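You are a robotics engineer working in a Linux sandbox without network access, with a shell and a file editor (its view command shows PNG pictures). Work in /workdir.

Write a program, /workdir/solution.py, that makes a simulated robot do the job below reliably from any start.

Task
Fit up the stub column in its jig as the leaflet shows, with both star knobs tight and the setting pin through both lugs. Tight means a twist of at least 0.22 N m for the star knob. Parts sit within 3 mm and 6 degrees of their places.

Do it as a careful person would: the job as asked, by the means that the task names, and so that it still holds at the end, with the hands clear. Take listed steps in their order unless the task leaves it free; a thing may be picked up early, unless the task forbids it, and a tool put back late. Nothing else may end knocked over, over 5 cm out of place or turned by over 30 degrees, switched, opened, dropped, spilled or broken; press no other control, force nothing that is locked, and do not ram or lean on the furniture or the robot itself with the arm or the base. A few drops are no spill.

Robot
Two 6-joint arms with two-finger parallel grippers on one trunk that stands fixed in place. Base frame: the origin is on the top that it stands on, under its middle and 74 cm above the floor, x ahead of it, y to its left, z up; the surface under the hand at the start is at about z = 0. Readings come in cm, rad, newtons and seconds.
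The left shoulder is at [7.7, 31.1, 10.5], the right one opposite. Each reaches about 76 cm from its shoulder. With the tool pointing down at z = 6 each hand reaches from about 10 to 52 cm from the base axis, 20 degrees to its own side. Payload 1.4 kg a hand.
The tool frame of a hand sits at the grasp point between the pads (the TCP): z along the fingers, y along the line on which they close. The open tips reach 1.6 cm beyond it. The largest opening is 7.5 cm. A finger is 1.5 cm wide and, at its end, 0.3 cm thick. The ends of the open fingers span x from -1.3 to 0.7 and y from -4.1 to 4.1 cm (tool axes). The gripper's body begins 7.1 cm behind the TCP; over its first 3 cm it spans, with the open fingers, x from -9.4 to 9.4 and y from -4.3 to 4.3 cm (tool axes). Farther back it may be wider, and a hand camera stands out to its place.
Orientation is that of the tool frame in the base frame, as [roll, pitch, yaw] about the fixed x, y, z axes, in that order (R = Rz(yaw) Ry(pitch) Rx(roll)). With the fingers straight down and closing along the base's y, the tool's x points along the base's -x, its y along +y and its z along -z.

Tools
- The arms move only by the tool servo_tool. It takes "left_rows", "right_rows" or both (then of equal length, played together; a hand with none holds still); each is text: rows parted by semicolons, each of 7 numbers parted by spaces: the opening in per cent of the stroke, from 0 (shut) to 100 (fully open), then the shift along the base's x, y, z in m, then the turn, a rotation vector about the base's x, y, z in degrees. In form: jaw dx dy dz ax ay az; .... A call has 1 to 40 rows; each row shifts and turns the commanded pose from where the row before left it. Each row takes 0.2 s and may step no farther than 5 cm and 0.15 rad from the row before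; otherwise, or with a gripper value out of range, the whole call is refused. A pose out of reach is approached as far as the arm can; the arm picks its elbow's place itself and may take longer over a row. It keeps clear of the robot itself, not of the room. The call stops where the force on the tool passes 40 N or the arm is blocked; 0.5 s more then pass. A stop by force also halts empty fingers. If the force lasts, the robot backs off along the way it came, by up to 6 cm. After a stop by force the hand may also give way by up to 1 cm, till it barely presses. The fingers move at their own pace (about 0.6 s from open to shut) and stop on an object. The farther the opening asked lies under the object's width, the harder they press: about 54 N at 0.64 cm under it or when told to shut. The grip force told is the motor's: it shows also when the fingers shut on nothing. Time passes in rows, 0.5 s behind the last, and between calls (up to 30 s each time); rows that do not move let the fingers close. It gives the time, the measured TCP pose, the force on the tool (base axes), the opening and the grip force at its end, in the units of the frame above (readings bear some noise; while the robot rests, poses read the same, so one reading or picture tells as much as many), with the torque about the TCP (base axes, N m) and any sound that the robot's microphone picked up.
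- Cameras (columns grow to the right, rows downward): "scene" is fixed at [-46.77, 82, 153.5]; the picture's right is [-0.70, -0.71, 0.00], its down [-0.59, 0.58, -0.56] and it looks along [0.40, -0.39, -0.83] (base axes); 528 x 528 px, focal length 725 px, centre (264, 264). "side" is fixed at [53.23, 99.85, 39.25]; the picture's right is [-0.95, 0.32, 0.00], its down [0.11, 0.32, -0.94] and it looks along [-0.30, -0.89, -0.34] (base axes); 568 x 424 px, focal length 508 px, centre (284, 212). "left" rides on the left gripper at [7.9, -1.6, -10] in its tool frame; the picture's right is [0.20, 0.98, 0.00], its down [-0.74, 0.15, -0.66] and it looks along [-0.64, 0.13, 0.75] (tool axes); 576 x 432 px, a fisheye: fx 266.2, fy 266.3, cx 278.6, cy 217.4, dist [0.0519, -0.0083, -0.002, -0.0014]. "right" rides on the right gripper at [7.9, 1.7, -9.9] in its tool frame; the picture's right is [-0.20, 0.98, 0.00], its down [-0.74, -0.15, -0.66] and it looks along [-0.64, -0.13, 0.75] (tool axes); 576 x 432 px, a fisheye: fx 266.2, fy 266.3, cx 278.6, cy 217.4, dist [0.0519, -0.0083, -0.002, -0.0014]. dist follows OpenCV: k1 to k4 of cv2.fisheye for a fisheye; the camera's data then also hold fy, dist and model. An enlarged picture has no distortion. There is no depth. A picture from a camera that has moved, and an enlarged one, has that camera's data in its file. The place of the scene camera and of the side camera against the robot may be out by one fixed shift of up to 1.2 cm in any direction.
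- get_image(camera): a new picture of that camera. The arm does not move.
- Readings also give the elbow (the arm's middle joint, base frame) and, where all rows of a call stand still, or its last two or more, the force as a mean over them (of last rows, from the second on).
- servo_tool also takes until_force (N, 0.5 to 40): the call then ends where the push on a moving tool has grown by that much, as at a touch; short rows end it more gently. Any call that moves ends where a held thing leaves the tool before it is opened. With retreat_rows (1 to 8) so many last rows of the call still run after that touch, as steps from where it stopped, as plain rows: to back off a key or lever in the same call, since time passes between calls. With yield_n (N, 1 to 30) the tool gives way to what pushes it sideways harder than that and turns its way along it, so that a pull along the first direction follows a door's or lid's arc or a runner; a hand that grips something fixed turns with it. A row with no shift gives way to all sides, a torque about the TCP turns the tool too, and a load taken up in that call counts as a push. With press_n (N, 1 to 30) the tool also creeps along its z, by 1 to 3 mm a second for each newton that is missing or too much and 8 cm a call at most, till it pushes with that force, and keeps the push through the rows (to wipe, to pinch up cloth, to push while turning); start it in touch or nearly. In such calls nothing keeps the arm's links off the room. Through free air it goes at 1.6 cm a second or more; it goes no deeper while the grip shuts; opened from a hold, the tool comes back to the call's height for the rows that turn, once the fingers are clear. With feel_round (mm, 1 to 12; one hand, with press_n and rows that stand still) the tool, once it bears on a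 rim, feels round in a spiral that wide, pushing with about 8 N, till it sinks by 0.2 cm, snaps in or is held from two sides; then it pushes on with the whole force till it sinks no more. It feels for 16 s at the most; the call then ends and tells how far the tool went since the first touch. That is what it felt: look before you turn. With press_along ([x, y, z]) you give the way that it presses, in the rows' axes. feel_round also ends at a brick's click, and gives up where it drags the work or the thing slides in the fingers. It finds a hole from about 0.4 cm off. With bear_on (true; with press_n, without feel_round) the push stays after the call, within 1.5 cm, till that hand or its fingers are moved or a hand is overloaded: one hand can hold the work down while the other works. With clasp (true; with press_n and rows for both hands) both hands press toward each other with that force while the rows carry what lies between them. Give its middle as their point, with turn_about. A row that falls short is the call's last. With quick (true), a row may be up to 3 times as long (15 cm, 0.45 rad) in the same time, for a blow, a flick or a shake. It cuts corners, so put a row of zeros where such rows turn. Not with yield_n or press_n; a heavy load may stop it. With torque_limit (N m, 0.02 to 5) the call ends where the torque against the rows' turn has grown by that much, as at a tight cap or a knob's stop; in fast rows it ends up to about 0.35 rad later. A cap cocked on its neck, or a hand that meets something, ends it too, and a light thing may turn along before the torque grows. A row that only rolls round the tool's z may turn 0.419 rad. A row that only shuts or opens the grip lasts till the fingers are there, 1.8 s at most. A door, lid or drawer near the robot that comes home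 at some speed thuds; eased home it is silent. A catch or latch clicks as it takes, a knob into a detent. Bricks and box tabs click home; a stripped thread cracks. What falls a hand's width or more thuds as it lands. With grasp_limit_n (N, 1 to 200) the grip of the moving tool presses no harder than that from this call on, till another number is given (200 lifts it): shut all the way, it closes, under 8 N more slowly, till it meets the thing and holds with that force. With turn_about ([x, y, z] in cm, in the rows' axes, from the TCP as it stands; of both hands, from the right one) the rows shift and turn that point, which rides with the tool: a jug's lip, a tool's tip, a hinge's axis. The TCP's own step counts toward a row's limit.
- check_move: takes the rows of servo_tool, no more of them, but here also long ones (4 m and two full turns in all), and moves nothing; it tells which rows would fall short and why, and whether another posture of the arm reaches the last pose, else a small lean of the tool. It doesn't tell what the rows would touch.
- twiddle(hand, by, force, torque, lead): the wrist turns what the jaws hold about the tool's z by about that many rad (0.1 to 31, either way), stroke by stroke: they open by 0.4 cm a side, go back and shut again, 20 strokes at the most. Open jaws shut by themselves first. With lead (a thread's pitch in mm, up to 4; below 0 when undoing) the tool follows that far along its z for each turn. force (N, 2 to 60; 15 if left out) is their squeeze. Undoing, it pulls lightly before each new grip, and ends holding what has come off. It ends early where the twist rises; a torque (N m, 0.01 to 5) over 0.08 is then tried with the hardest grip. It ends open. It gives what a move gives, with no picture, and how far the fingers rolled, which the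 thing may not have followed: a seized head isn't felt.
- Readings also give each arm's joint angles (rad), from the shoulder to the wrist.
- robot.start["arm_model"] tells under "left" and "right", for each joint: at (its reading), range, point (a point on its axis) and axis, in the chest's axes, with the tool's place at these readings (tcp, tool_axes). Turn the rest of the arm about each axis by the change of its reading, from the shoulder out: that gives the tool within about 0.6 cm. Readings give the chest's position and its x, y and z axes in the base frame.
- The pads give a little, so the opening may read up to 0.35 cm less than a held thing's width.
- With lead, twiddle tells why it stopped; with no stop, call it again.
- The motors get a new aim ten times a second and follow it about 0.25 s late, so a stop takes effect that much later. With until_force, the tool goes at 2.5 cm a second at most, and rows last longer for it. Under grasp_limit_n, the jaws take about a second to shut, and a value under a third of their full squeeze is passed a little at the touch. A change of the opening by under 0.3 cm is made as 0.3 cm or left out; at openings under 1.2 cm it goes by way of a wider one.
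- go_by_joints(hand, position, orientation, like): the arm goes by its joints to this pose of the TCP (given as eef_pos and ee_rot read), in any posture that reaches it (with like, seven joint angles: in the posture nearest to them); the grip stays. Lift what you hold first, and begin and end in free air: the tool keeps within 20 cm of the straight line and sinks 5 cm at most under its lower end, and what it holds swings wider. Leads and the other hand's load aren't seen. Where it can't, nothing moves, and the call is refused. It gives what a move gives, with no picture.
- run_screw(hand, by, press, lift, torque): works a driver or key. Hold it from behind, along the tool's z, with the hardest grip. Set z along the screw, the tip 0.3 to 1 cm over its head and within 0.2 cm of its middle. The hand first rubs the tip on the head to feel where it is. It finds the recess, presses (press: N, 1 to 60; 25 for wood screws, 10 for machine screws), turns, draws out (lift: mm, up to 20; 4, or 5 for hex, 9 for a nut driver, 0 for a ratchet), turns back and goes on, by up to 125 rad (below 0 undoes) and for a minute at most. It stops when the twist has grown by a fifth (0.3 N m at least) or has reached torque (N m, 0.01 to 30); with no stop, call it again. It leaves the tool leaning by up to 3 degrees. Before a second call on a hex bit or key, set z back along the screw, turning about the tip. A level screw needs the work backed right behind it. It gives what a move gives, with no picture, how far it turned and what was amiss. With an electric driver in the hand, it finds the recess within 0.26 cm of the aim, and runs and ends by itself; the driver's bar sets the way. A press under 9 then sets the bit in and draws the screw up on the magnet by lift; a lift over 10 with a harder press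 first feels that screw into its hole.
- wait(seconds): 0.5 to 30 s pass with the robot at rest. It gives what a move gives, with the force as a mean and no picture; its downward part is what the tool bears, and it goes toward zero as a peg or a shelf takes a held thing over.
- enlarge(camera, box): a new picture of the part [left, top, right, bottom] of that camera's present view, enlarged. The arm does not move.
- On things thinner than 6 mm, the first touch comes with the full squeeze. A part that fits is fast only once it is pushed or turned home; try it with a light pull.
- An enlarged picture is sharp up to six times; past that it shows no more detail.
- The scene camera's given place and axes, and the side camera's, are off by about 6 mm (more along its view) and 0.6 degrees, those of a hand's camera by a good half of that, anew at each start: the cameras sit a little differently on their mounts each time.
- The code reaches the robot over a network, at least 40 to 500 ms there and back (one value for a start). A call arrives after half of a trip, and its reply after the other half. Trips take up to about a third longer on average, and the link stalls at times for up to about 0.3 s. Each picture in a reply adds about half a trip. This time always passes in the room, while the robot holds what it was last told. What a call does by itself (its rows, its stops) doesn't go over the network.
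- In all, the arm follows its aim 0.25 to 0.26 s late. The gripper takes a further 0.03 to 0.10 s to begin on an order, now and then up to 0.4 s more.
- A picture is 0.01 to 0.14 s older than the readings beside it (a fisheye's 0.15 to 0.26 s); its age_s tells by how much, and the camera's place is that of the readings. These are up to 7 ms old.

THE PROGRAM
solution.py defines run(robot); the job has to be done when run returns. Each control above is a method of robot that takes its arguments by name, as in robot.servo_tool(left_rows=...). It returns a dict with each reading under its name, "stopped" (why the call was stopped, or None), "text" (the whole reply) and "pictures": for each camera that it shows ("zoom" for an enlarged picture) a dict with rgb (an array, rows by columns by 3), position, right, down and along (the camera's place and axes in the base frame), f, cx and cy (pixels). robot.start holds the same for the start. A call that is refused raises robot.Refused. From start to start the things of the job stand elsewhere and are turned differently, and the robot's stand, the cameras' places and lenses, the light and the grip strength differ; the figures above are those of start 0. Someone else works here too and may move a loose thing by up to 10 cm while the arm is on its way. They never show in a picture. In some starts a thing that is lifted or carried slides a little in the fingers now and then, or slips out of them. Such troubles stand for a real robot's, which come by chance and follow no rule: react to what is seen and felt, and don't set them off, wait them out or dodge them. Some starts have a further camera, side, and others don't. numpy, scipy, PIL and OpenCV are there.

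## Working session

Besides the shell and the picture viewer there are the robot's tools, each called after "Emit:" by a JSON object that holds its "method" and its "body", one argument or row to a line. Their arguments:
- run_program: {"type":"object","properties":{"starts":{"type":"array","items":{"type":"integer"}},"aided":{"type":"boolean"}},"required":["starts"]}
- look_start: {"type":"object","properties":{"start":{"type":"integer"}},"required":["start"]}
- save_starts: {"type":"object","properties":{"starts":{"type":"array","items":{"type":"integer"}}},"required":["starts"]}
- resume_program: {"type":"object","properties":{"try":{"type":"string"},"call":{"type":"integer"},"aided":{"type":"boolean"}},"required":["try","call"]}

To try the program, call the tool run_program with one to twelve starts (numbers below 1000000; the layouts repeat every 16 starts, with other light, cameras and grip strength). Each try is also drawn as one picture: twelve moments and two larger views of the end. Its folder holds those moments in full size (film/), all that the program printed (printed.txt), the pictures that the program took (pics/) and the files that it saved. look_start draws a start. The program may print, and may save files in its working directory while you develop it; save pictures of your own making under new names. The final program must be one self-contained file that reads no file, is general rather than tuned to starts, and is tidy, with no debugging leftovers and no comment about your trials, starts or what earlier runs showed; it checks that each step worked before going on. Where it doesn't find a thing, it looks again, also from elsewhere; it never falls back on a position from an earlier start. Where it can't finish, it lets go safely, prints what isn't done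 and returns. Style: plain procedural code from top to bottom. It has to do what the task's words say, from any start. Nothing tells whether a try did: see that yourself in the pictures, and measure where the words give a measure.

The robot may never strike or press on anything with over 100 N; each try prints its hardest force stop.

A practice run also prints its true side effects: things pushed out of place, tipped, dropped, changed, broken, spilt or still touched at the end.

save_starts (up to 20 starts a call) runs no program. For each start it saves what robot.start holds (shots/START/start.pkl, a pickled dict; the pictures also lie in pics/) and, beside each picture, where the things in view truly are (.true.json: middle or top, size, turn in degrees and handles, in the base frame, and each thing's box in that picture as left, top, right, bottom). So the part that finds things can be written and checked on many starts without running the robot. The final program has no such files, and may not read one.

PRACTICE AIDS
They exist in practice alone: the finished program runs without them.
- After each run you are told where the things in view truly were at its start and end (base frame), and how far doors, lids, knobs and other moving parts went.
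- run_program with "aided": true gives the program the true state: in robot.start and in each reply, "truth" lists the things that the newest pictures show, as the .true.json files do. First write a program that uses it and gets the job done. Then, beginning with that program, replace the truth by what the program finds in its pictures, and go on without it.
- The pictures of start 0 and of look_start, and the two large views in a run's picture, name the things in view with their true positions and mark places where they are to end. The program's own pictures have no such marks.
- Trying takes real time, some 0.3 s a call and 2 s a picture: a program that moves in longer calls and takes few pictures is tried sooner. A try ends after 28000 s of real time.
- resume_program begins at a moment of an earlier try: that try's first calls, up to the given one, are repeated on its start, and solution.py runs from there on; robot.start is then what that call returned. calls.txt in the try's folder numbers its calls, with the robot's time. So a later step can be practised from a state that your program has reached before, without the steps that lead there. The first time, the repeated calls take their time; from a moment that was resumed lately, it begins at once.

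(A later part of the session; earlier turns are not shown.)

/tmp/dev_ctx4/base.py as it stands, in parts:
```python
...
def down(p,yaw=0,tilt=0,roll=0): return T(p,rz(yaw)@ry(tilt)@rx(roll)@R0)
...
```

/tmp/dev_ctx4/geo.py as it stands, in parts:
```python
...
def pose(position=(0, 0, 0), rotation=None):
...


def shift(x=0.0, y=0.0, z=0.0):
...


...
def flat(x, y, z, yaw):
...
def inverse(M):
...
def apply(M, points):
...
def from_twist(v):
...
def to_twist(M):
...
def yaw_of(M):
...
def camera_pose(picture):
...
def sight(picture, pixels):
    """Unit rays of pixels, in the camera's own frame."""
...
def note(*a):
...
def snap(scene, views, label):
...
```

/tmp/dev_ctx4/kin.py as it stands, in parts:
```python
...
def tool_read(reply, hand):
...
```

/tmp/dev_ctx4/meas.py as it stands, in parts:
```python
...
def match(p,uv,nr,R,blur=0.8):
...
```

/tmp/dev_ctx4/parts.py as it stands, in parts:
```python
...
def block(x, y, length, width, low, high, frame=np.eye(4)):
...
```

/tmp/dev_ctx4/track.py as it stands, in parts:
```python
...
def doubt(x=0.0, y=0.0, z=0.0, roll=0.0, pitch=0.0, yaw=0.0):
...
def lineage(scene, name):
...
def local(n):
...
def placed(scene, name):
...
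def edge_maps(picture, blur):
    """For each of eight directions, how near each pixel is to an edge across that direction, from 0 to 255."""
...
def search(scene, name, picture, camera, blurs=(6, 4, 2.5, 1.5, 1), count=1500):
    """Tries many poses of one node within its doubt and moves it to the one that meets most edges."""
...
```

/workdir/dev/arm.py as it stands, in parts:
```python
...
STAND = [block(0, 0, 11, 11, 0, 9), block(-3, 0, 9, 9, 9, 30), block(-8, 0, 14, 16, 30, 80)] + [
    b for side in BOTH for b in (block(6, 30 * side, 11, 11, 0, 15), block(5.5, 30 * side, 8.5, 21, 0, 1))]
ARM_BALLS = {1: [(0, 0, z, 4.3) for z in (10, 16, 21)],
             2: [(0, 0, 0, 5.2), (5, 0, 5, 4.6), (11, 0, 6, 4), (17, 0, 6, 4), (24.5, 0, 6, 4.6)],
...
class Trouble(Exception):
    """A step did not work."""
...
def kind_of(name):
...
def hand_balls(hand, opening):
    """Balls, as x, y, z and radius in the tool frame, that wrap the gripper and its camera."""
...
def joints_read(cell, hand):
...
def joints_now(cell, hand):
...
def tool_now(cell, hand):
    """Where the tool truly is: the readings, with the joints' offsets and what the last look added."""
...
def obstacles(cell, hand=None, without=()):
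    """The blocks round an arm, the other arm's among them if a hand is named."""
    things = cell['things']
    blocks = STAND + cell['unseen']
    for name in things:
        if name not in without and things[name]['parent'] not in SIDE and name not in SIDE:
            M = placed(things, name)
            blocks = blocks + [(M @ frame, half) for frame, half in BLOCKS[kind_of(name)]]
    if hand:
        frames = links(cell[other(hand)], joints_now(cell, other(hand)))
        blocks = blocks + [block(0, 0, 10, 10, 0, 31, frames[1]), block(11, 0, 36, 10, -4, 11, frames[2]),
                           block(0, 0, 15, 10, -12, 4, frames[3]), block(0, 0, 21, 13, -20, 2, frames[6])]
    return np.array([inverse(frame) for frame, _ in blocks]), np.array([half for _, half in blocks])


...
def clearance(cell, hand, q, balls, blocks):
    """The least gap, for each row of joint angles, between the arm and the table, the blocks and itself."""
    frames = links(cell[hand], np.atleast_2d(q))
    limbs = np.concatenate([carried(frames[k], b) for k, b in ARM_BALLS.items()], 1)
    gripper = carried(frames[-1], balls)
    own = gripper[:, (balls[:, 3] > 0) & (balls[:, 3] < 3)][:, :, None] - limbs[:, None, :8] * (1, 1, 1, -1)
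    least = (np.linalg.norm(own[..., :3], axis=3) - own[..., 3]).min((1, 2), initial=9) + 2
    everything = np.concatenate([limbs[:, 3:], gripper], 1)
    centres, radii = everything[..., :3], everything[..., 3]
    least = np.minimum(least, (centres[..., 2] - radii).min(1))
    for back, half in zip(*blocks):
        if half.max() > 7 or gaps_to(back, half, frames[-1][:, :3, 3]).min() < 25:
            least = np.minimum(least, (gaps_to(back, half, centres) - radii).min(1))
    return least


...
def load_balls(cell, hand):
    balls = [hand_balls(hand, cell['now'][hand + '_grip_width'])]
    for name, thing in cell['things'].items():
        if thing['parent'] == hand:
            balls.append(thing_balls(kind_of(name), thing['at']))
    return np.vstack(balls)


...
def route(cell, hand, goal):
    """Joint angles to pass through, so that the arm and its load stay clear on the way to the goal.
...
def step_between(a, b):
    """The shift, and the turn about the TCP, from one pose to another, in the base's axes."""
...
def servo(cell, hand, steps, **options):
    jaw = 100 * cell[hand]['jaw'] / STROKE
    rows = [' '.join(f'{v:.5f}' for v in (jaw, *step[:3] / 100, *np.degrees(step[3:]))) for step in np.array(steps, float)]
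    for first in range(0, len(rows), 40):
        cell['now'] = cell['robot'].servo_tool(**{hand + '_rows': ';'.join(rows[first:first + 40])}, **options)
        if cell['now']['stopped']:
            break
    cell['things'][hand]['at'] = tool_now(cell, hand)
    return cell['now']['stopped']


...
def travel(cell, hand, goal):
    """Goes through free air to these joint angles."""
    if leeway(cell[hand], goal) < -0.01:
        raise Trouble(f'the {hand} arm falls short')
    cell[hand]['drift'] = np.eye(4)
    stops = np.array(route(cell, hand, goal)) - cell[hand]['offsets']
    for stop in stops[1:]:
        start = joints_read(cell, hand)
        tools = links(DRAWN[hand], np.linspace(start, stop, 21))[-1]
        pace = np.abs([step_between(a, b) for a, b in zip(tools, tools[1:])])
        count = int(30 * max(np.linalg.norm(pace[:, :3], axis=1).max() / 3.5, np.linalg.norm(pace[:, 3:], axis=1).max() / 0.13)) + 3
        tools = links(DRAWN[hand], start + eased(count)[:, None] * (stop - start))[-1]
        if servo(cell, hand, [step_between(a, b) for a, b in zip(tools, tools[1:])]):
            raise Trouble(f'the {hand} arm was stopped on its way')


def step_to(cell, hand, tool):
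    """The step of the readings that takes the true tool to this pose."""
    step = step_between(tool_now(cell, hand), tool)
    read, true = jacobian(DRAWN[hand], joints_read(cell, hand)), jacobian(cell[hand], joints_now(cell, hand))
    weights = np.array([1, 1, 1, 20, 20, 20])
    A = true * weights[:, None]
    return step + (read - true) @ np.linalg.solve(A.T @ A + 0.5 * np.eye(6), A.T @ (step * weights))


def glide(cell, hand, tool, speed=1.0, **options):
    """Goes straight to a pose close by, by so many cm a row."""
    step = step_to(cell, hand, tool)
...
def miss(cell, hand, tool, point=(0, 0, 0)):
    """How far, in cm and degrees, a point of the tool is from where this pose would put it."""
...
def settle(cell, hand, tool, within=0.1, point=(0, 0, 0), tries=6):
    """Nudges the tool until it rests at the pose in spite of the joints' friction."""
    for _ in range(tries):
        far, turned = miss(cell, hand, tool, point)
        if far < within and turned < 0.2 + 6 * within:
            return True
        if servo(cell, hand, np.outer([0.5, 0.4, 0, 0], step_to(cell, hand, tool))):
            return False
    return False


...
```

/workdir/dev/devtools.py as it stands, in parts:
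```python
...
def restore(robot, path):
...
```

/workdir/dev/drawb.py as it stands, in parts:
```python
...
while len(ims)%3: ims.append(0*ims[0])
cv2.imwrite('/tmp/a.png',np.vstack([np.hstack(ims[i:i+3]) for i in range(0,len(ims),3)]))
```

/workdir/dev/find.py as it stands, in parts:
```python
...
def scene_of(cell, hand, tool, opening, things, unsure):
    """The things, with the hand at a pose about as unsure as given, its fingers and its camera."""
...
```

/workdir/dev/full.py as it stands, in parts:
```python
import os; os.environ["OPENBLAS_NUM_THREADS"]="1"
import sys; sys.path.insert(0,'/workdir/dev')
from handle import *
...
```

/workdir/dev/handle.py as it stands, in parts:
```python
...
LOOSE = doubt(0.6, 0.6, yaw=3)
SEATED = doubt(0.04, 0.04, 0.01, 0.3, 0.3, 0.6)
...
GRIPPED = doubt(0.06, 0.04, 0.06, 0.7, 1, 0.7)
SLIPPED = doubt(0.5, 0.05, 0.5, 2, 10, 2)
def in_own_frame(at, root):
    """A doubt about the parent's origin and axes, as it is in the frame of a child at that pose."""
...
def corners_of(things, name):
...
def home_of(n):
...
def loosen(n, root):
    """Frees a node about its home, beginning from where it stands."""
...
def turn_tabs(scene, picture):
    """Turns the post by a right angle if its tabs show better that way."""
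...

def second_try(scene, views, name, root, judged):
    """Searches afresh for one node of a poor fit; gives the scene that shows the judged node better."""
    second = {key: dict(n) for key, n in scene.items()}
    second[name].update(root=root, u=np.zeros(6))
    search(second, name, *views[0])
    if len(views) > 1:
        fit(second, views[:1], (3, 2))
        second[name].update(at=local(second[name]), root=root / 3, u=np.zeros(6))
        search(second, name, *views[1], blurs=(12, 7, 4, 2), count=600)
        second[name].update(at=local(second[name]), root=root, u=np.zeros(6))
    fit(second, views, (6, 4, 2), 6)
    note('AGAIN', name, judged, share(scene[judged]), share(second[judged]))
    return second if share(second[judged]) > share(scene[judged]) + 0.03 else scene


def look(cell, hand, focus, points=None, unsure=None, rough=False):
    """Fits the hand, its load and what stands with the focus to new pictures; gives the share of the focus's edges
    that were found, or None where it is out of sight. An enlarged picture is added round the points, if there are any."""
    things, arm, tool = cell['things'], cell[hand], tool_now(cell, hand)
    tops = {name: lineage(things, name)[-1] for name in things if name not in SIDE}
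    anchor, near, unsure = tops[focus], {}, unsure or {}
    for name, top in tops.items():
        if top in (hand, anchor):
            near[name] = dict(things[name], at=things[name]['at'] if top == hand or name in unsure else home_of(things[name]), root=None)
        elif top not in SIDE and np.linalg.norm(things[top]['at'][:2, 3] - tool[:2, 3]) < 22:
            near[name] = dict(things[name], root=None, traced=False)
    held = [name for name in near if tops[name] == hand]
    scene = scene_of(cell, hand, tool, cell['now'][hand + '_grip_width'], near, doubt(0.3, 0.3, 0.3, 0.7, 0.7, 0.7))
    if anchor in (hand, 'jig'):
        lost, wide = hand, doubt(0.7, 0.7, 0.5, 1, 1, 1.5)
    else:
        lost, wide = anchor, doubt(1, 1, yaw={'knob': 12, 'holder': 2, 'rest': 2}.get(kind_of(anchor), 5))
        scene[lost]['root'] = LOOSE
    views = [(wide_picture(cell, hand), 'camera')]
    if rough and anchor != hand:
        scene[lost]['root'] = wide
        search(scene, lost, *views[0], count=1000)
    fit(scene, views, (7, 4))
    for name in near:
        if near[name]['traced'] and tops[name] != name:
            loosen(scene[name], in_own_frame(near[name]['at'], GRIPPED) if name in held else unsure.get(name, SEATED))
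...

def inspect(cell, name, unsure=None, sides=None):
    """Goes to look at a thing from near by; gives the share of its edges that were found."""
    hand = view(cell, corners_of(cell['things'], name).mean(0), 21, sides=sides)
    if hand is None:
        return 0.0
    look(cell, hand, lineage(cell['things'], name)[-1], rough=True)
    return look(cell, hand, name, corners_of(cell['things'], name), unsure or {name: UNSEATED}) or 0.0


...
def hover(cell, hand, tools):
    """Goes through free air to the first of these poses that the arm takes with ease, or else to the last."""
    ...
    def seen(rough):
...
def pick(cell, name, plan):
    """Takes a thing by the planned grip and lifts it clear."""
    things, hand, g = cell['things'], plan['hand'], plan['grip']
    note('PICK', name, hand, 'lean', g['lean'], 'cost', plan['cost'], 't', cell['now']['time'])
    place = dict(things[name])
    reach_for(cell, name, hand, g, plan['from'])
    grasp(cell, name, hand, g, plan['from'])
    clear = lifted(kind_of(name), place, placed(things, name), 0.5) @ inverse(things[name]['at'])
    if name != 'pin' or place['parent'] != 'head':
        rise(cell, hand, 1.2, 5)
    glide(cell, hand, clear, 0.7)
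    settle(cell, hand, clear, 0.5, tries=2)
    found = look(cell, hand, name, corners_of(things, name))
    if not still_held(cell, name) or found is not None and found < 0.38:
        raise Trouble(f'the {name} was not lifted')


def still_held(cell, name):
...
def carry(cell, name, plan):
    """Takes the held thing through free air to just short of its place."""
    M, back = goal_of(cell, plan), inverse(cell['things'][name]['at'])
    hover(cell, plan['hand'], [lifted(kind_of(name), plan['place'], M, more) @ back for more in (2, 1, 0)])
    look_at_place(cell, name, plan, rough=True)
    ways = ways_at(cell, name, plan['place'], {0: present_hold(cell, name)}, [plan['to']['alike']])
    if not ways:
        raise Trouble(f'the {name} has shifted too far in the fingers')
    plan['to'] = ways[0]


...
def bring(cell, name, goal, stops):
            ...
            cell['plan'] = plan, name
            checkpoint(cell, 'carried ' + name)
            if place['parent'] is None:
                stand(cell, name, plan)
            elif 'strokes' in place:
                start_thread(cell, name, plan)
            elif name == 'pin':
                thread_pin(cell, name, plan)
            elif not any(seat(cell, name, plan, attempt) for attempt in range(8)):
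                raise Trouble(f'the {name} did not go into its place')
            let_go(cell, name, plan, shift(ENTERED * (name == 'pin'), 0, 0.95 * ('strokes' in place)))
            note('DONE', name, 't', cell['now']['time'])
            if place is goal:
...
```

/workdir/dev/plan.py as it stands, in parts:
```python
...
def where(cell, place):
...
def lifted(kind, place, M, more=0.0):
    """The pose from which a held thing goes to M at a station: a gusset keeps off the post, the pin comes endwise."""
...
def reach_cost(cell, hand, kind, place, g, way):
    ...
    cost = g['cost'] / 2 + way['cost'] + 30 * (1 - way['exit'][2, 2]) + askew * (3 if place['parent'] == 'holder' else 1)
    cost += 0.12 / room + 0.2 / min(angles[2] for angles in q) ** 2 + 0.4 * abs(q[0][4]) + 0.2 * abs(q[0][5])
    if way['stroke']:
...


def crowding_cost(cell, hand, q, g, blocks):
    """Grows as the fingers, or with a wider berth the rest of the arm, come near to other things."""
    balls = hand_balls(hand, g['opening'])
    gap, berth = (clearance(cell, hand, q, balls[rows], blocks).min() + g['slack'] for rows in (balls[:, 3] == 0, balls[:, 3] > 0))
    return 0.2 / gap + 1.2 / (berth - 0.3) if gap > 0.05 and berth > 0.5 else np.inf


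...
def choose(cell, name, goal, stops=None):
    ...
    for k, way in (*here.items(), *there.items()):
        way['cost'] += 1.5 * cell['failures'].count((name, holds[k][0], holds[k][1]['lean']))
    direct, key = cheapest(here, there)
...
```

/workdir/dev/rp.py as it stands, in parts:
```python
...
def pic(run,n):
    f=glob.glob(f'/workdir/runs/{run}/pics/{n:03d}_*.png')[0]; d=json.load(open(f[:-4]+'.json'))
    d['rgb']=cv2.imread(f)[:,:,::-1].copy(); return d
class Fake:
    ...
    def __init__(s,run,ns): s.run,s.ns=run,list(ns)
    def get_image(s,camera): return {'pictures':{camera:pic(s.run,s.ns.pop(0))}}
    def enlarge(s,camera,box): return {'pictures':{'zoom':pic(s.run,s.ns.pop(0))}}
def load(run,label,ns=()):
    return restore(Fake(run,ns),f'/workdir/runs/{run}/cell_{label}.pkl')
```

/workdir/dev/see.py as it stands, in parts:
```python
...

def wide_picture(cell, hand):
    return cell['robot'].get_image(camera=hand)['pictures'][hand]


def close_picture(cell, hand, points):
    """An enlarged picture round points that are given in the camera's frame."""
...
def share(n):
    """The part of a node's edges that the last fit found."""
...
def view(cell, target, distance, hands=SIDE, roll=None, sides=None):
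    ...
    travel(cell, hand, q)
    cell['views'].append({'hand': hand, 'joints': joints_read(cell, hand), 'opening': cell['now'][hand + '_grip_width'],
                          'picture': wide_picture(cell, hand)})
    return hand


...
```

```bash
cd /workdir/dev; python - <<'E'
import re
def sub(f,a,b):
    s=open(f).read(); assert s.count(a)==1,(f,a,s.count(a)); open(f,'w').write(s.replace(a,b))
# 1. arm base
sub('arm.py',"block(6, 30 * side, 11, 11, 0, 15)","block(6, 30 * side, 8.5, 8.5, 0, 14)")
sub('arm.py',"ARM_BALLS = {1: [(0, 0, z, 4.3) for z in (10, 16, 21)],","ARM_BALLS = {1: [(0, 0, 0, 5.5), (0, 0, 5, 5), (0, 0, 10, 4.3), (0, 0, 16, 4.3), (0, 0, 21, 4.3)],")
sub('arm.py',"limbs[:, None, :8]","limbs[:, None, :10]")
sub('arm.py',"limbs[:, 3:], gripper","limbs[:, 5:], gripper")
sub('arm.py',"block(0, 0, 10, 10, 0, 31, frames[1])","block(0, 0, 10, 10, -5, 31, frames[1])")
# 6. log stops
sub('arm.py',"        if cell['now']['stopped']:\n            break\n","        if cell['now']['stopped']:\n            note('STOP', hand, cell['now']['stopped'], cell['now'][hand + '_wrist_force'], cell['now'][hand + '_eef_pos'])\n            break\n")
# 2. shut fingers
sub('plan.py',"""    balls = hand_balls(hand, g['opening'])
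    gap, berth""","""    balls = np.unique(np.vstack([hand_balls(hand, g['opening']), hand_balls(hand, g['width'])]), axis=0)
    gap, berth""")
sub('plan.py',"1.5 * cell['failures']","2.5 * cell['failures']")
E
cat > /tmp/k2.py <<'E'
import sys,os; sys.path.insert(0,'/workdir/dev'); os.chdir('/tmp/w')
from rp import *
cell=load('032_start123','trouble1'); plan,name=cell['plan']; hand=plan['hand']
P=pic('032_start123',364)
for z in (0,0.6):
  for blurs in ((6,4,2.5,1.5,1),(10,6,4,2.5,1.5,1)):
    scene=scene_of(cell,hand,tool_now(cell,hand),cell['now'][hand+'_grip_width'],{name:cell['things'][name]},doubt(.3,.3,.3,.7,.7,.7))
    scene[name]['root']=doubt(1,1,z,yaw=12)
    search(scene,name,P,'camera',blurs=blurs,count=1000); u=scene[name]['u'].copy(); fit(scene,[(P,'camera')],(4,3,2))
    print(z,u,scene[name]['u'],share(scene[name]),snap(scene,[(P,'camera')],''))
m=edge_maps(P,1.5); cv2.imwrite('/tmp/a.png',np.hstack([cv2.resize(x[100:260,210:370],(480,480),interpolation=cv2.INTER_NEAREST) for x in (cv2.imread('snaps/001.jpg'),cv2.imread('snaps/003.jpg'),cv2.cvtColor(m.max(0),cv2.COLOR_GRAY2BGR))]))
E
python /tmp/k2.py
```

```text
0 [2.5  0.33 0.   0.   0.   0.44] [2.23 0.15 0.   0.   0.   0.77] 0.18130569292865437 1
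0 [2.59 0.29 0.   0.   0.   0.39] [2.28 0.12 0.   0.   0.   0.78] 0.17624067293490045 2
0.6 [2.32 0.58 0.54 0.   0.   0.31] [2.21 0.26 0.22 0.   0.   0.49] 0.11687250214373636 3
0.6 [ 3.44 -0.9  -0.46  0.    0.    0.51] [ 2.89 -0.55  0.52  0.    0.    0.73] 0.14425633182369993 4
```

View /tmp/a.png

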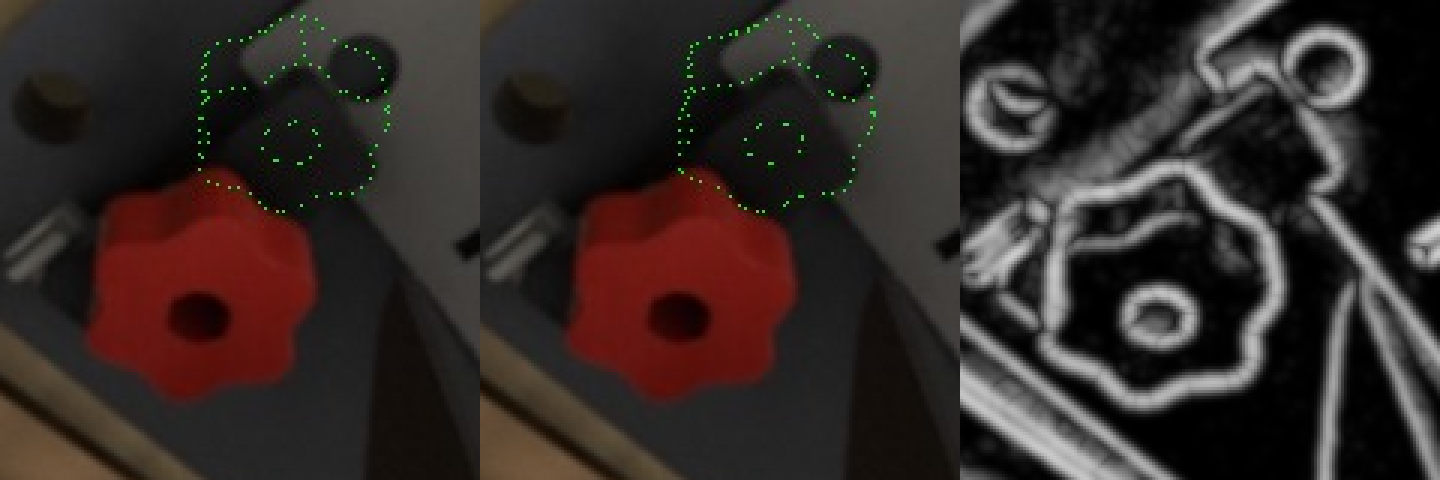

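```bash
cd /workdir; ls runs/032_start123/pics/*.png | wc -l; grep -c "get_image\|enlarge" runs/032_start123/calls.txt; grep "get_image\|enlarge" runs/032_start123/calls.txt | head -5; python - <<'E'
s=open('/workdir/dev/rp.py').read()
s=s.replace("""    f=glob.glob(f'/workdir/runs/{run}/pics/{n:03d}_*.png')[0]; d""","""    calls=[int(l.split()[0]) for l in open(f'/workdir/runs/{run}/calls.txt') if 'get_image' in l or 'enlarge' in l]
    fs=sorted((f for f in glob.glob(f'/workdir/runs/{run}/pics/*.png') if '/000_' not in f),key=lambda f:int(f.split('/')[-1].split('_')[0]))
    f=fs[calls.index(n)]; d""")
open('/workdir/dev/rp.py','w').write(s)
E
sed -i 's/,364)/,365)/' /tmp/k2.py; python /tmp/k2.py
```

```text
216
212
6 14.6 s get_image
7 14.7 s enlarge
10 24.5 s get_image
11 24.6 s enlarge
14 34.3 s get_image
0 [ 2.54 -2.64  0.    0.    0.   -0.18] [ 2.22 -2.29  0.    0.    0.   -0.03] 0.2432510330944984 1
0 [ 2.49 -2.67  0.    0.    0.   -0.05] [ 2.19 -2.23  0.    0.    0.   -0.07] 0.2233141172827176 2
0.6 [ 1.17 -0.7   4.2   0.    0.    0.43] [ 1.03 -0.61  3.47  0.    0.    0.63] 0.2141752822550039 3
0.6 [ 1.42 -1.    3.6   0.    0.    0.43] [ 1.04 -0.43  3.55  0.    0.   -0.02] 0.2510360800367073 4
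```

View /tmp/a.png

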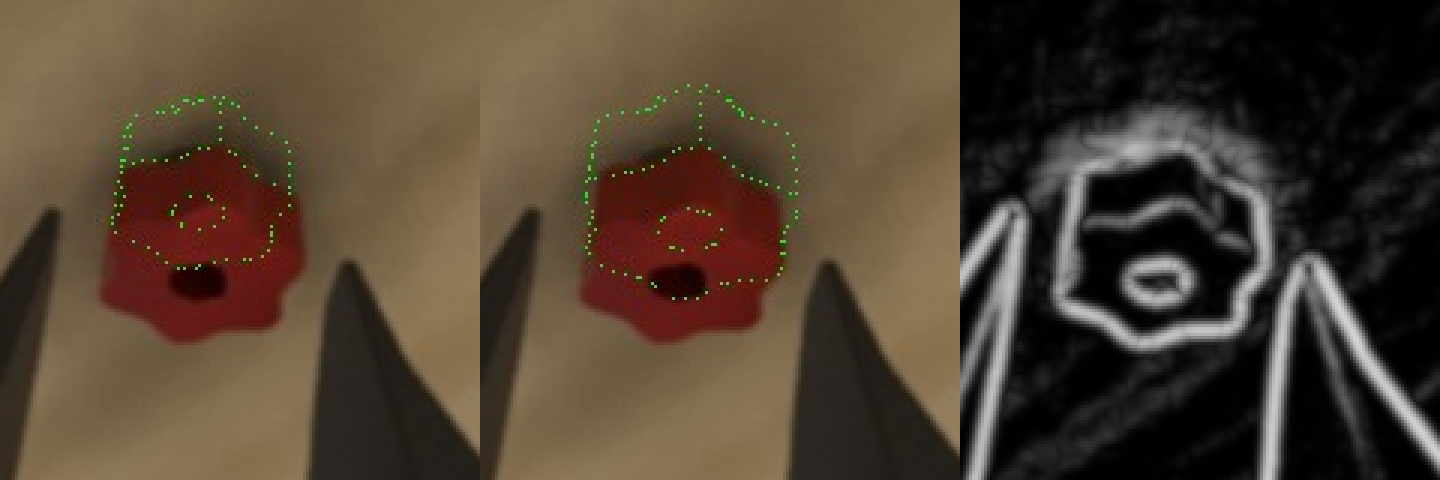

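```bash
cat > /tmp/z1.py <<'E'
import sys,os,re,glob; sys.path.insert(0,'/workdir/dev'); os.chdir('/tmp/w')
from rp import *
for d in sorted(glob.glob('/workdir/runs/032*')+glob.glob('/workdir/runs/028*')):
    cell=load(os.path.basename(d),'survey'); T=cell['things']; seen=set(); rows=[]; cur=None
    for l in open(d+'/log.txt'):
        m=re.match(r'PICK (.+) (left|right) lean (-?\d+)',l)
        if m:
            cur=None
            if m[1] not in seen:
                seen.add(m[1]); p=placed(T,m[1])[:2,3]; cur=[m[2],np.linalg.norm(p-(6,30*SIDE[m[2]])),int(m[3]),np.zeros(6),m[1]]; rows.append(cur)
        elif l.startswith('  shut') or l.startswith('TROUBLE'): cur=None
        elif cur and l.startswith('look'): cur[3]+=np.array(l.split('[')[1].strip(']\n').split(),float)
    for h in SIDE:
        print(d[-3:],h[0],np.degrees(cell[h]['offsets']).round(1),' '.join(f"{r[1]:.0f}/{r[2]}:{r[3][2]:+.1f}" for r in sorted(rows,key=lambda r:r[1]) if r[0]==h))
E
python /tmp/z1.py
```

```text
111 l [ 0.2 -0.1 -0.3  1.6 -0.4  2.4] 19/0:-0.3 23/0:-0.1 35/12:-0.1 43/0:-0.1 44/12:-0.3 47/0:-0.7 49/45:-0.5 51/45:-0.5 53/45:-0.7 56/45:-0.3 62/45:-0.8
111 r [-0.8  0.8 -3.   7.5  1.   0.4] 27/45:-0.1 40/45:+0.1 44/45:+0.1
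113 l [ 0.   0.4 -0.8  6.9 -0.6  2.2] 14/12:-0.2 23/0:-0.1 25/0:+0.0 37/24:+0.1 54/30:-0.0
113 r [-0.   0.2 -1.7 -1.1 -0.7  0.4] 19/-12:-0.1 20/0:-0.0 20/0:-0.0 22/38:-0.1 28/30:+0.0 28/30:+0.0 29/45:-0.0 43/0:+0.1 46/24:+0.0
114 l [-0.  -0.4  0.   0.2 -0.   4.6] 20/0:-0.3 34/15:-0.5 34/0:-0.3 35/38:-0.3 45/0:-0.2 62/40:-0.8
114 r [-0.2  1.1 -2.1 -0.4 -0.  -1.2] 31/45:-0.2 59/36:+0.2
115 l [-0.1 -0.2  0.2 -1.2 -0.6  1.1] 37/0:-0.3 38/0:-0.6 39/0:-0.2 43/12:-0.1 51/12:-0.3 59/45:-0.6
115 r [-0.1  0.8 -0.6 -2.6  0.2  4.3] 
116 l [-0.1  0.1  0.4  3.3 -0.7 -0.3] 19/0:+0.0 20/0:-0.2 27/15:+0.0 32/12:+0.1 44/0:-0.0 48/0:+0.1 55/24:-0.7
116 r [-0.  -0.1  0.4  0.9  0.   3.5] 25/45:+0.1 25/45:+0.2 26/45:+0.1 26/45:+0.1 34/45:+0.1 34/45:+0.1 34/30:+0.1
118 l [ 0.  -0.1 -0.2 -1.8 -0.7  0.3] 28/0:-0.0 39/12:-0.1 41/12:+0.1 42/30:+0.0 49/12:-0.2 63/32:-0.4
118 r [-0.2  0.3 -1.3  4.2  1.1  4.3] 13/-12:-0.1 14/-12:-0.1 14/0:-0.1 17/0:+0.0 22/0:+0.0 22/45:-0.1 42/0:+0.1 46/12:-0.3
119 l [-0.2 -0.1 -0.1  2.5  0.7 -2.5] 9/-36:-0.2 26/0:-0.2 27/0:-0.1 37/0:-0.4 40/12:-0.0 44/12:-0.1 49/30:-0.2
119 r [ 0.2  0.3 -1.1  3.5 -0.5  2.6] 16/-12:-0.1 16/0:+0.0 17/0:-0.0 18/0:-0.0 24/30:+0.0 25/0:+0.2 25/30:-0.0
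123 l [ 0.  -0.7 -0.1  7.9  1.8 -1.4] 21/0:-0.0 30/0:-0.1 32/0:-0.1 44/0:-0.0 52/12:-0.2 59/45:-0.5
123 r [-0.1  1.1 -2.   1.3 -0.9  0.9] 
124 l [ 0.2  0.3  0.2  2.3 -1.1 -1.4] 23/24:+0.1 27/0:+0.1 35/0:-0.3 35/30:+0.2 39/24:+0.2
124 r [ 0.2 -0.  -1.7  4.  -2.1  3.3] 19/0:-0.1 19/0:-0.1 20/0:-0.0 21/0:-0.1 27/30:+0.0 28/30:-0.0 28/45:-0.1 42/0:-0.1 50/24:-0.7
```

```bash
cat > /tmp/k2.py <<'E'
import sys,os; sys.path.insert(0,'/workdir/dev'); os.chdir('/tmp/w')
from rp import *
cell=load('032_start123','trouble1'); plan,name=cell['plan']; hand=plan['hand']
P=pic('032_start123',365); print(tool_now(cell,hand), joints_now(cell,hand), cell['now']['left_wrist_force'])
scene=scene_of(cell,hand,tool_now(cell,hand),cell['now'][hand+'_grip_width'],{name:cell['things'][name]},doubt(.3,.3,.3,.7,.7,.7))
snap(scene,[(P,'camera')],'')
for z,yaw in ((0,25),(0.6,25),(1,25)):
    scene=scene_of(cell,hand,tool_now(cell,hand),cell['now'][hand+'_grip_width'],{name:cell['things'][name]},doubt(.3,.3,.3,.7,.7,.7))
    scene[name]['root']=doubt(1,1,z,yaw=yaw)
    search(scene,name,P,'camera',count=3000); u=scene[name]['u'].copy(); fit(scene,[(P,'camera')],(4,3,2))
    print(z,u,scene[name]['u'],share(scene[name]),snap(scene,[(P,'camera')],''))
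cv2.imwrite('/tmp/a.png',np.hstack([cv2.resize(cv2.imread(f'snaps/00{k}.jpg')[70:270,190:390],(400,400),interpolation=cv2.INTER_NEAREST) for k in (1,2,3,4)]))
E
python /tmp/k2.py
```

```text
[[ -0.42   0.89   0.15  41.23]
 [  0.86   0.45  -0.24 -10.23]
 [ -0.28   0.03  -0.96   6.36]
 [  0.     0.     0.     1.  ]] [-0.9   0.99  0.55  1.31 -0.03 -0.21] [-20.0, 24.1, -14.1]
0 [ 2.54 -2.64  0.    0.    0.   -0.08] [ 2.25 -2.33  0.    0.    0.   -0.02] 0.22415934126189593 2
0.6 [ 1.87 -1.78  4.42  0.    0.    0.15] [ 1.7  -1.58  3.58  0.    0.   -0.  ] 0.7175678296853056 3
1 [ 1.83 -1.72  2.74  0.    0.    0.01] [ 1.66 -1.54  2.5   0.    0.    0.  ] 0.7186128145094155 4
```

View /tmp/a.png

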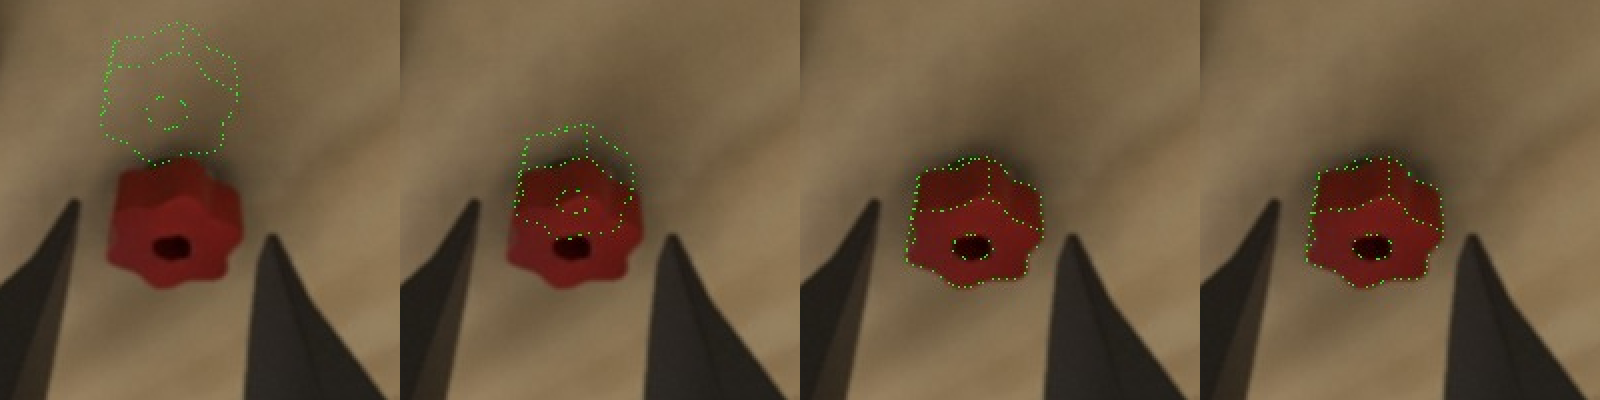

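```bash
cat > /tmp/k3.py <<'E'
import sys,os; sys.path.insert(0,'/workdir/dev'); os.chdir('/tmp/w')
from rp import *
cell=load('032_start123','trouble1'); plan,name=cell['plan']; hand=plan['hand']
M=tool_read(cell['now'],hand)@inverse(tool_read({'left_eef_pos':[0,0,0],'left_ee_rot':[0,0,0]},hand))
s=pickle.load(open('/workdir/shots/11/start.pkl','rb')); mount=inverse(tool_read(s,hand))@camera_pose(s['pictures'][hand])
for n in (365,366):
    P=pic('032_start123',n); print(P['position'],P['along'],P.get('age_s'),(M@mount)[:3,3],(M@mount)[:3,2])
print(cell['now']['text'][:1200]); print(joints_read(cell,hand),cell[hand]['offsets'],cell[hand]['foot'],cell[hand]['drift'],placed(cell['things'],name)[:3,3])
print(where(cell,cell['things'][name])@plan['from']['alike']@plan['grip']['tool']@plan['from']['exit'])
E
python /tmp/k3.py; sed -n 358,372p /workdir/runs/032_start123/calls.txt
```

```text
[32.92, -3.49, 12.84] [0.5311, -0.7279, -0.4339] 0.182 [32.96 -3.53 12.92] [ 0.53 -0.73 -0.43]
[32.89, -3.43, 12.28] [0.5281, -0.722, -0.447] 0.157 [32.96 -3.53 12.92] [ 0.53 -0.73 -0.43]
time: 713.7
left_eef_pos: [39.63, -12.72, 7.04]
left_ee_rot: [3.126, 0.413, 2.04]
left_wrist_force: [-20.0, 24.1, -14.1]
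left_moment: [-0.59, -0.5, -0.05]
left_grip_width: 5.17
left_gripper_force: 0.0
left_joint angles: [0.899, 1.007, 0.0, 0.555, 1.169, 1.504, -0.185]
left_elbow: [21.09, 11.01, 24.59]
right_eef_pos: [27.79, -41.47, 22.08]
right_ee_rot: [3.112, 0.551, 2.633]
right_wrist_force: [0.1, 0.2, -0.5]
right_moment: [0.02, 0.0, -0.03]
right_grip_width: 7.49
right_gripper_force: 0.2
right_joint angles: [-0.504, -0.368, 0.0, 1.784, 1.175, 1.543, 0.003]
right_elbow: [-0.61, -26.4, 35.11]
left joints allow a turn about the tool's z of: [1.92, -2.269]
chest position: [-0.0, -0.01, 10.5]
chest axes: [[1.0, 0.0, 0.0], [0.0, 1.0, 0.0], [0.0, 0.0, 1.0]]
[-0.9   1.01  0.56  1.17 -0.07 -0.18] [ 0.   -0.01 -0.    0.14  0.03 -0.02] [ 9.21 29.32  9.55] [[1. 0. 0. 0.]
 [0. 1. 0. 0.]
 [0. 0. 1. 0.]
 [0. 0. 0. 1.]] [40.01 -9.2   0.  ]
[[-0.43  0.9   0.09 39.64]
 [ 0.88  0.44 -0.19 -8.47]
 [-0.21  0.   -0.98  5.24]
 [ 0.    0.    0.    1.  ]]
358 697.8 s servo_tool
359 699.4 s servo_tool
360 701.0 s servo_tool
361 702.3 s servo_tool
362 704.1 s servo_tool
363 706.9 s servo_tool
364 713.7 s servo_tool
365 713.7 s get_image
366 714.5 s enlarge
367 716.1 s servo_tool
368 717.8 s servo_tool
369 720.2 s servo_tool
370 725.2 s servo_tool
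371 725.3 s get_image
372 725.4 s get_image
```

```bash
cd /workdir/dev; cat > sub.py <<'E'
def sub(f,a,b):
    f='/workdir/dev/'+f; s=open(f).read(); assert s.count(a)==1,(f,a,s.count(a)); open(f,'w').write(s.replace(a,b))
E
python - <<'E'
from sub import sub
sub('arm.py','''    cell[hand]['drift'] = np.eye(4)
    stops = np.array(route(cell, hand, goal)) - cell[hand]['offsets']
    for stop in stops[1:]:
''','''    cell[hand]['drift'] = np.eye(4)
    path = np.array(route(cell, hand, goal)) - cell[hand]['offsets']
    # The arm sags more as it stretches, so each leg is short and begins from a new reading.
    legs = [np.linspace(a, b, int(np.abs(b - a)[1:3].max() / 0.5) + 2)[1:] for a, b in zip(path, path[1:])]
    for stop in np.vstack(legs):
''')
sub('arm.py','''            raise Trouble(f'the {hand} arm was stopped on its way')
''','''            raise Trouble(f'the {hand} arm was stopped on its way')
    reach = np.linalg.norm(tool_now(cell, hand)[:2, 3] - DRAWN[hand]['foot'][:2])
    cell[hand]['drift'] = shift(z=-0.015 * max(reach - 30, 0))


def come_to_rest(cell, hand):
    for count in range(8):
        before = cell['now'][hand + '_eef_pos']
        cell['now'] = cell['robot'].wait(seconds=0.5)
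        if np.linalg.norm(np.subtract(cell['now'][hand + '_eef_pos'], before)) < 0.04:
            break
        note('   swings', np.subtract(cell['now'][hand + '_eef_pos'], before))
    cell['things'][hand]['at'] = tool_now(cell, hand)
''')
sub('arm.py','''    """Nudges the tool until it rests at the pose in spite of the joints' friction."""
    for _ in range(tries):
        far, turned = miss(cell, hand, tool, point)
        if far < within and turned < 0.2 + 6 * within:
            return True
        if servo(cell, hand, np.outer([0.5, 0.4, 0, 0], step_to(cell, hand, tool))):
            return False
    return False
''','''    """Nudges the tool until it rests at the pose in spite of the joints' friction; eases off if something is in its way."""
    start, sent = tool_read(cell['now'], hand), np.zeros(6)
    for _ in range(tries):
        far, turned = miss(cell, hand, tool, point)
        step = step_to(cell, hand, tool)
        if far < within and turned < 0.2 + 6 * within or servo(cell, hand, np.outer([0.5, 0.4, 0, 0], step)):
            return
        sent += 0.9 * step
        lost = sent - step_between(start, tool_read(cell['now'], hand))
        if np.linalg.norm(lost[:3]) > 0.75:
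            note('   held up', lost)
            servo(cell, hand, np.outer([-0.4, -0.3, 0], lost))
            return
''')
sub('see.py','''def wide_picture(cell, hand):
''','''def wide_picture(cell, hand):
    come_to_rest(cell, hand)
''')
sub('see.py','''    cell['views'].append({'hand': hand, 'joints': joints_read(cell, hand), 'opening': cell['now'][hand + '_grip_width'],
                          'picture': wide_picture(cell, hand)})''','''    cell['views'].append({'hand': hand, 'picture': wide_picture(cell, hand), 'joints': joints_read(cell, hand),
                          'opening': cell['now'][hand + '_grip_width']})''')
sub('plan.py',"0.2 / min(angles[2] for angles in q) ** 2","0.12 / min(angles[2] - 0.2 for angles in q) ** 2")
E
grep -n "settle(" *.py | grep -v "^base\|def settle" | cut -c1-120; grep -n "carriedgusset3\|carried gusset 3" /workdir/runs/032_start124/log.txt; awk '$1>=935 && $1<=960' /workdir/runs/032_start124/calls.txt | tr '\n' ';'
```

```text
handle.py:192:            settle(cell, hand, tool(out), within)
handle.py:224:    settle(cell, hand, clear, 0.5, tries=2)
handle.py:289:        settle(cell, hand, holding_at(cell, name, plan, M), 0.7 * within, apply(things[name]['at'], point)
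handle.py:445:        settle(cell, hand, placed(things, name) @ g['tool'], 0.3)
handle.py:448:        settle(cell, hand, placed(things, name) @ g['tool'], 0.15)
handle.py:542:        settle(cell, hand, fingers(-short, 0), 0.2, tries=3)
593:== checkpoint carried gusset 3 call 848 time 1527.7
627:== checkpoint carried gusset 3 call 885 time 1580.5
935 1646.0 s servo_tool;936 1647.4 s servo_tool;937 1648.8 s servo_tool;938 1648.9 s get_image;939 1649.1 s enlarge;940 1650.9 s servo_tool;941 1652.3 s servo_tool;942 1653.7 s servo_tool;943 1655.1 s servo_tool;944 1656.5 s servo_tool;945 1657.9 s servo_tool;946 1658.0 s get_image;947 1658.2 s enlarge;948 1660.0 s servo_tool;949 1661.4 s servo_tool;950 1662.8 s servo_tool;951 1664.2 s servo_tool;952 1665.5 s servo_tool;953 1667.0 s servo_tool;954 1667.2 s get_image;955 1667.4 s enlarge;956 1671.4 s servo_tool;957 1676.2 s servo_tool;958 1676.3 s get_image;959 1676.5 s enlarge;960 1678.2 s servo_tool;
```

```bash
cd /workdir/dev; python - <<'E'
from sub import sub
s=open('handle.py').read()
a=s.index('def second_try'); b=s.index('def inspect')
new='''def second_try(scene, views, name, root, judged):
    """Searches afresh for one node of a poor fit; gives the scene that shows the judged node better."""
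    second = {key: dict(n) for key, n in scene.items()}
    second[name].update(root=root, u=np.zeros(6))
    if len(views) > 1 and second[name]['parent'] not in SIDE:
        search(second, name, *views[0])
        fit(second, views[:1], (3, 2))
        second[name].update(at=local(second[name]), root=root / 3, u=np.zeros(6))
    search(second, name, *views[-1], blurs=(12, 7, 4, 2) if len(views) > 1 else (6, 4, 2, 1), count=1000)
    second[name].update(at=local(second[name]), root=root, u=np.zeros(6))
    fit(second, views, (6, 4, 2), 6)
    note('AGAIN', name, judged, share(scene[judged]), share(second[judged]))
    return second if share(second[judged]) > share(scene[judged]) + 0.03 else scene


def levelled(M, before):
    """The pose M of a thing that has only slid and turned on the bench since it stood as before."""
    return flat(*M[:2, 3], before[2, 3], yaw_of(M @ inverse(before))) @ pose(rotation=before[:3, :3])


def look(cell, hand, focus, points=None, unsure=None, rough=False):
    """Fits the hand, its load and what stands with the focus to new pictures; gives the share of the focus's edges
    that were found, or None where it is out of sight. An enlarged picture is added round the points, if there are any."""
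    views = [(wide_picture(cell, hand), 'camera')]
    things, arm, tool = cell['things'], cell[hand], tool_now(cell, hand)
    tops = {name: lineage(things, name)[-1] for name in things if name not in SIDE}
    anchor, near, unsure = tops[focus], {}, unsure or {}
    for name, top in tops.items():
        if top in (hand, anchor):
            near[name] = dict(things[name], at=things[name]['at'] if top == hand or name in unsure else home_of(things[name]), root=None)
        elif top not in SIDE and np.linalg.norm(things[top]['at'][:2, 3] - tool[:2, 3]) < 22:
            near[name] = dict(things[name], root=None, traced=False)
    held = [name for name in near if tops[name] == hand]
    scene = scene_of(cell, hand, tool, cell['now'][hand + '_grip_width'], near, doubt(0.3, 0.3, 0.3, 0.7, 0.7, 0.7))
    if anchor in (hand, 'jig'):
        lost, wide = hand, doubt(0.7, 0.7, 0.5, 1, 1, 1.5)
    else:
        attitude = pose(rotation=things[anchor]['at'][:3, :3])
        lost, wide = anchor, in_own_frame(attitude, doubt(1, 1, 0.5, yaw={'knob': 15, 'holder': 2, 'rest': 2}.get(kind_of(anchor), 5)))
        scene[lost]['root'] = in_own_frame(attitude, LOOSE)
    if rough and anchor != hand:
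        scene[lost]['root'] = wide
        search(scene, lost, *views[0])
    fit(scene, views, (7, 4))
    for name in near:
        if near[name]['traced'] and tops[name] != name:
            loosen(scene[name], in_own_frame(near[name]['at'], GRIPPED) if name in held else unsure.get(name, SEATED))
    fit(scene, views, (3, 2))
    if points is not None:
        points = apply(placed(scene, focus) @ inverse(placed(things, focus)), points)
        views.append((close_picture(cell, hand, apply(inverse(placed(scene, 'camera')), points)), 'camera'))
        fit(scene, views, (9, 5, 3, 2), 6)
        if focus == anchor == 'post':
            turn_tabs(scene, views[1][0])
    judged = focus if focus not in unsure or focus == anchor else near[focus]['parent']
    if anchor != hand and scene[judged]['expected'] > 40 and share(scene[judged]) < 0.55:
        scene = second_try(scene, views, lost, wide, judged)
    for name in held:
        if scene[name]['expected'] > 40 and share(scene[name]) < 0.66:
            scene = second_try(scene, views, name, in_own_frame(near[name]['at'], SLIPPED), name)
    for name, root in unsure.items():
        if name != anchor and scene[name]['expected'] > 40 and share(scene[name]) < 0.66:
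            scene = second_try(scene, views, name, root, name)
    note('look', snap(scene, views, focus), focus, ' '.join(f"{n[:3]}{n[-1]}={share(scene[n]):.2f}/{scene[n]['expected']:.0f}" for n in near if n in (focus, anchor, *held, *unsure)),
         'hand', np.array(step_between(tool, placed(scene, hand))) * (1, 1, 1, 57.3, 57.3, 57.3))
    found = {name: local(scene[name]) for name in near if share(scene[name]) > 0.38}
    if any(tops[name] == anchor != hand for name in found):
        found[anchor] = levelled(local(scene[anchor]), things[anchor]['at'])
        things[hand]['at'] = found[anchor] @ inverse(local(scene[anchor])) @ placed(scene, hand)
        arm['drift'] = np.eye(4)
        arm['drift'] = from_twist(step_between(tool_now(cell, hand), things[hand]['at']))
    for name, at in found.items():
        if name == focus or name in held:
            note('   moved', name, to_twist(inverse(things[name]['at']) @ at) * (1, 1, 1, 57.3, 57.3, 57.3), (local(scene[name]) - at)[2, 3])
        things[name]['at'] = at
        if name in held and np.linalg.norm(np.linalg.solve(GRIPPED, to_twist(at @ inverse(home_of(things[name]))))) > 4:
            note('SLID', name, to_twist(at @ inverse(home_of(things[name]))) * (1, 1, 1, 57.3, 57.3, 57.3))
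            things[name]['home'] = at
    return share(scene[focus]) if scene[focus]['expected'] > 25 else None


def look_at_load(cell, name):
    """Sees how a thing lies in the fingers, where it may have slid down."""
    corners = corners_of(cell['things'], name)
    found = look(cell, cell['things'][name]['parent'], name, np.vstack([corners, corners - (0, 0, 1)]))
    if not still_held(cell, name) or found is not None and found < 0.38:
        raise Trouble(f'the {name} is not in the fingers')


'''
open('handle.py','w').write(s[:a]+new+s[b:])
sub('handle.py','''    found = look(cell, hand, name, corners_of(things, name))
    if not still_held(cell, name) or found is not None and found < 0.38:
        raise Trouble(f'the {name} was not lifted')
''','''    look_at_load(cell, name)
''')
sub('handle.py','''    hover(cell, plan['hand'], [lifted(kind_of(name), plan['place'], M, more) @ back for more in (2, 1, 0)])
''','''    if kind_of(name) == 'gusset' and plan['place']['parent'] == 'sole' and back[0, 0] < 0:
        hover(cell, plan['hand'], [M @ shift(1.5, y, z) @ back for z in (6.5, 5) for y in (6, -6, 4.5, -4.5)] + [lifted('gusset', plan['place'], M) @ back])
        look_at_load(cell, name)
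        back = inverse(cell['things'][name]['at'])
    hover(cell, plan['hand'], [lifted(kind_of(name), plan['place'], M, more) @ back for more in (2, 1, 0)])
''')
sub('handle.py','"""Takes the held thing through free air to just short of its place."""','"""Takes the held thing through free air to just short of its place; where the post will hide it, it is looked at first."""')
sub('handle.py','for attempt in range(8)):','for attempt in range(5)):')
sub('rp.py',"    def get_image(s","    def wait(s,seconds): return s.now\n    def get_image(s")
sub('rp.py',"    return restore(Fake(run,ns),f'/workdir/runs/{run}/cell_{label}.pkl')","    r=Fake(run,ns); cell=restore(r,f'/workdir/runs/{run}/cell_{label}.pkl'); r.now=cell['now']; return cell")
E
awk '$1>=872 && $1<=895' /workdir/runs/032_start124/calls.txt | tr '\n' ';'
cat > /tmp/k1.py <<'E'
import sys,os; sys.path.insert(0,'/workdir/dev'); os.chdir('/tmp/w')
from rp import *
open('log.txt','w')
cell=load('032_start123','trouble1',(365,366)); plan,name=cell['plan']
print(look(cell,plan['hand'],name,corners_of(cell['things'],name),rough=True))
calls=[int(l.split()[0]) for l in open('/workdir/runs/032_start124/calls.txt') if 'enlarge' in l]
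for n in [c for c in calls if 875<c<900]:
    cell=load('032_start124','carriedgusset3',(n-1,n)); plan,name=cell['plan']
    t=time.time(); print(n,look(cell,plan['hand'],name,corners_of(cell['things'],name)),time.time()-t)
print(open('log.txt').read())
E
python /tmp/k1.py
```

```text
872 1567.8 s servo_tool;873 1569.1 s servo_tool;874 1569.2 s get_image;875 1569.4 s enlarge;876 1570.9 s servo_tool;877 1571.0 s get_image;878 1571.2 s enlarge;879 1573.5 s servo_tool;880 1574.7 s servo_tool;881 1574.8 s get_image;882 1575.0 s enlarge;883 1578.3 s servo_tool;884 1580.5 s servo_tool;885 1580.6 s get_image;886 1583.8 s servo_tool;887 1585.2 s servo_tool;888 1586.6 s servo_tool;889 1588.0 s servo_tool;890 1589.4 s servo_tool;891 1590.8 s servo_tool;892 1592.2 s servo_tool;893 1592.3 s get_image;894 1592.5 s enlarge;895 1594.3 s servo_tool;0.16798942384984866
878 0.6496244414100435 0.45642733573913574
882 0.4722282162496087 0.43971824645996094
894 0.8087674156077437 0.40743565559387207
AGAIN knob 1 knob 1 0.05 0.17
look 1 knob 1 kno1=0.17/547 hand [-0.01 -0.   -0.09  0.23 -0.36 -0.  ]
AGAIN gusset 3 gusset 3 0.65 0.67
look 2 gusset 3 gus3=0.65/244 hand [0. 0. 0. 0. 0. 0.]
   moved gusset 3 [-0.02 -0.06  0.03 -0.49  0.48  0.32] 0.0
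AGAIN gusset 3 gusset 3 0.47 0.49
look 3 gusset 3 gus3=0.47/249 hand [0. 0. 0. 0. 0. 0.]
   moved gusset 3 [ 0.01 -0.   -0.01 -0.45 -0.25  0.12] 0.0
AGAIN gusset 3 gusset 3 0.57 0.81
look 4 gusset 3 gus3=0.81/219 hand [0. 0. 0. 0. 0. 0.]
   moved gusset 3 [ 0.19 -0.01 -0.54 -0.1  -1.63  0.47] 0.0
SLID gusset 3 [ 0.44 -0.05  0.36  0.    1.9  -0.02]
```

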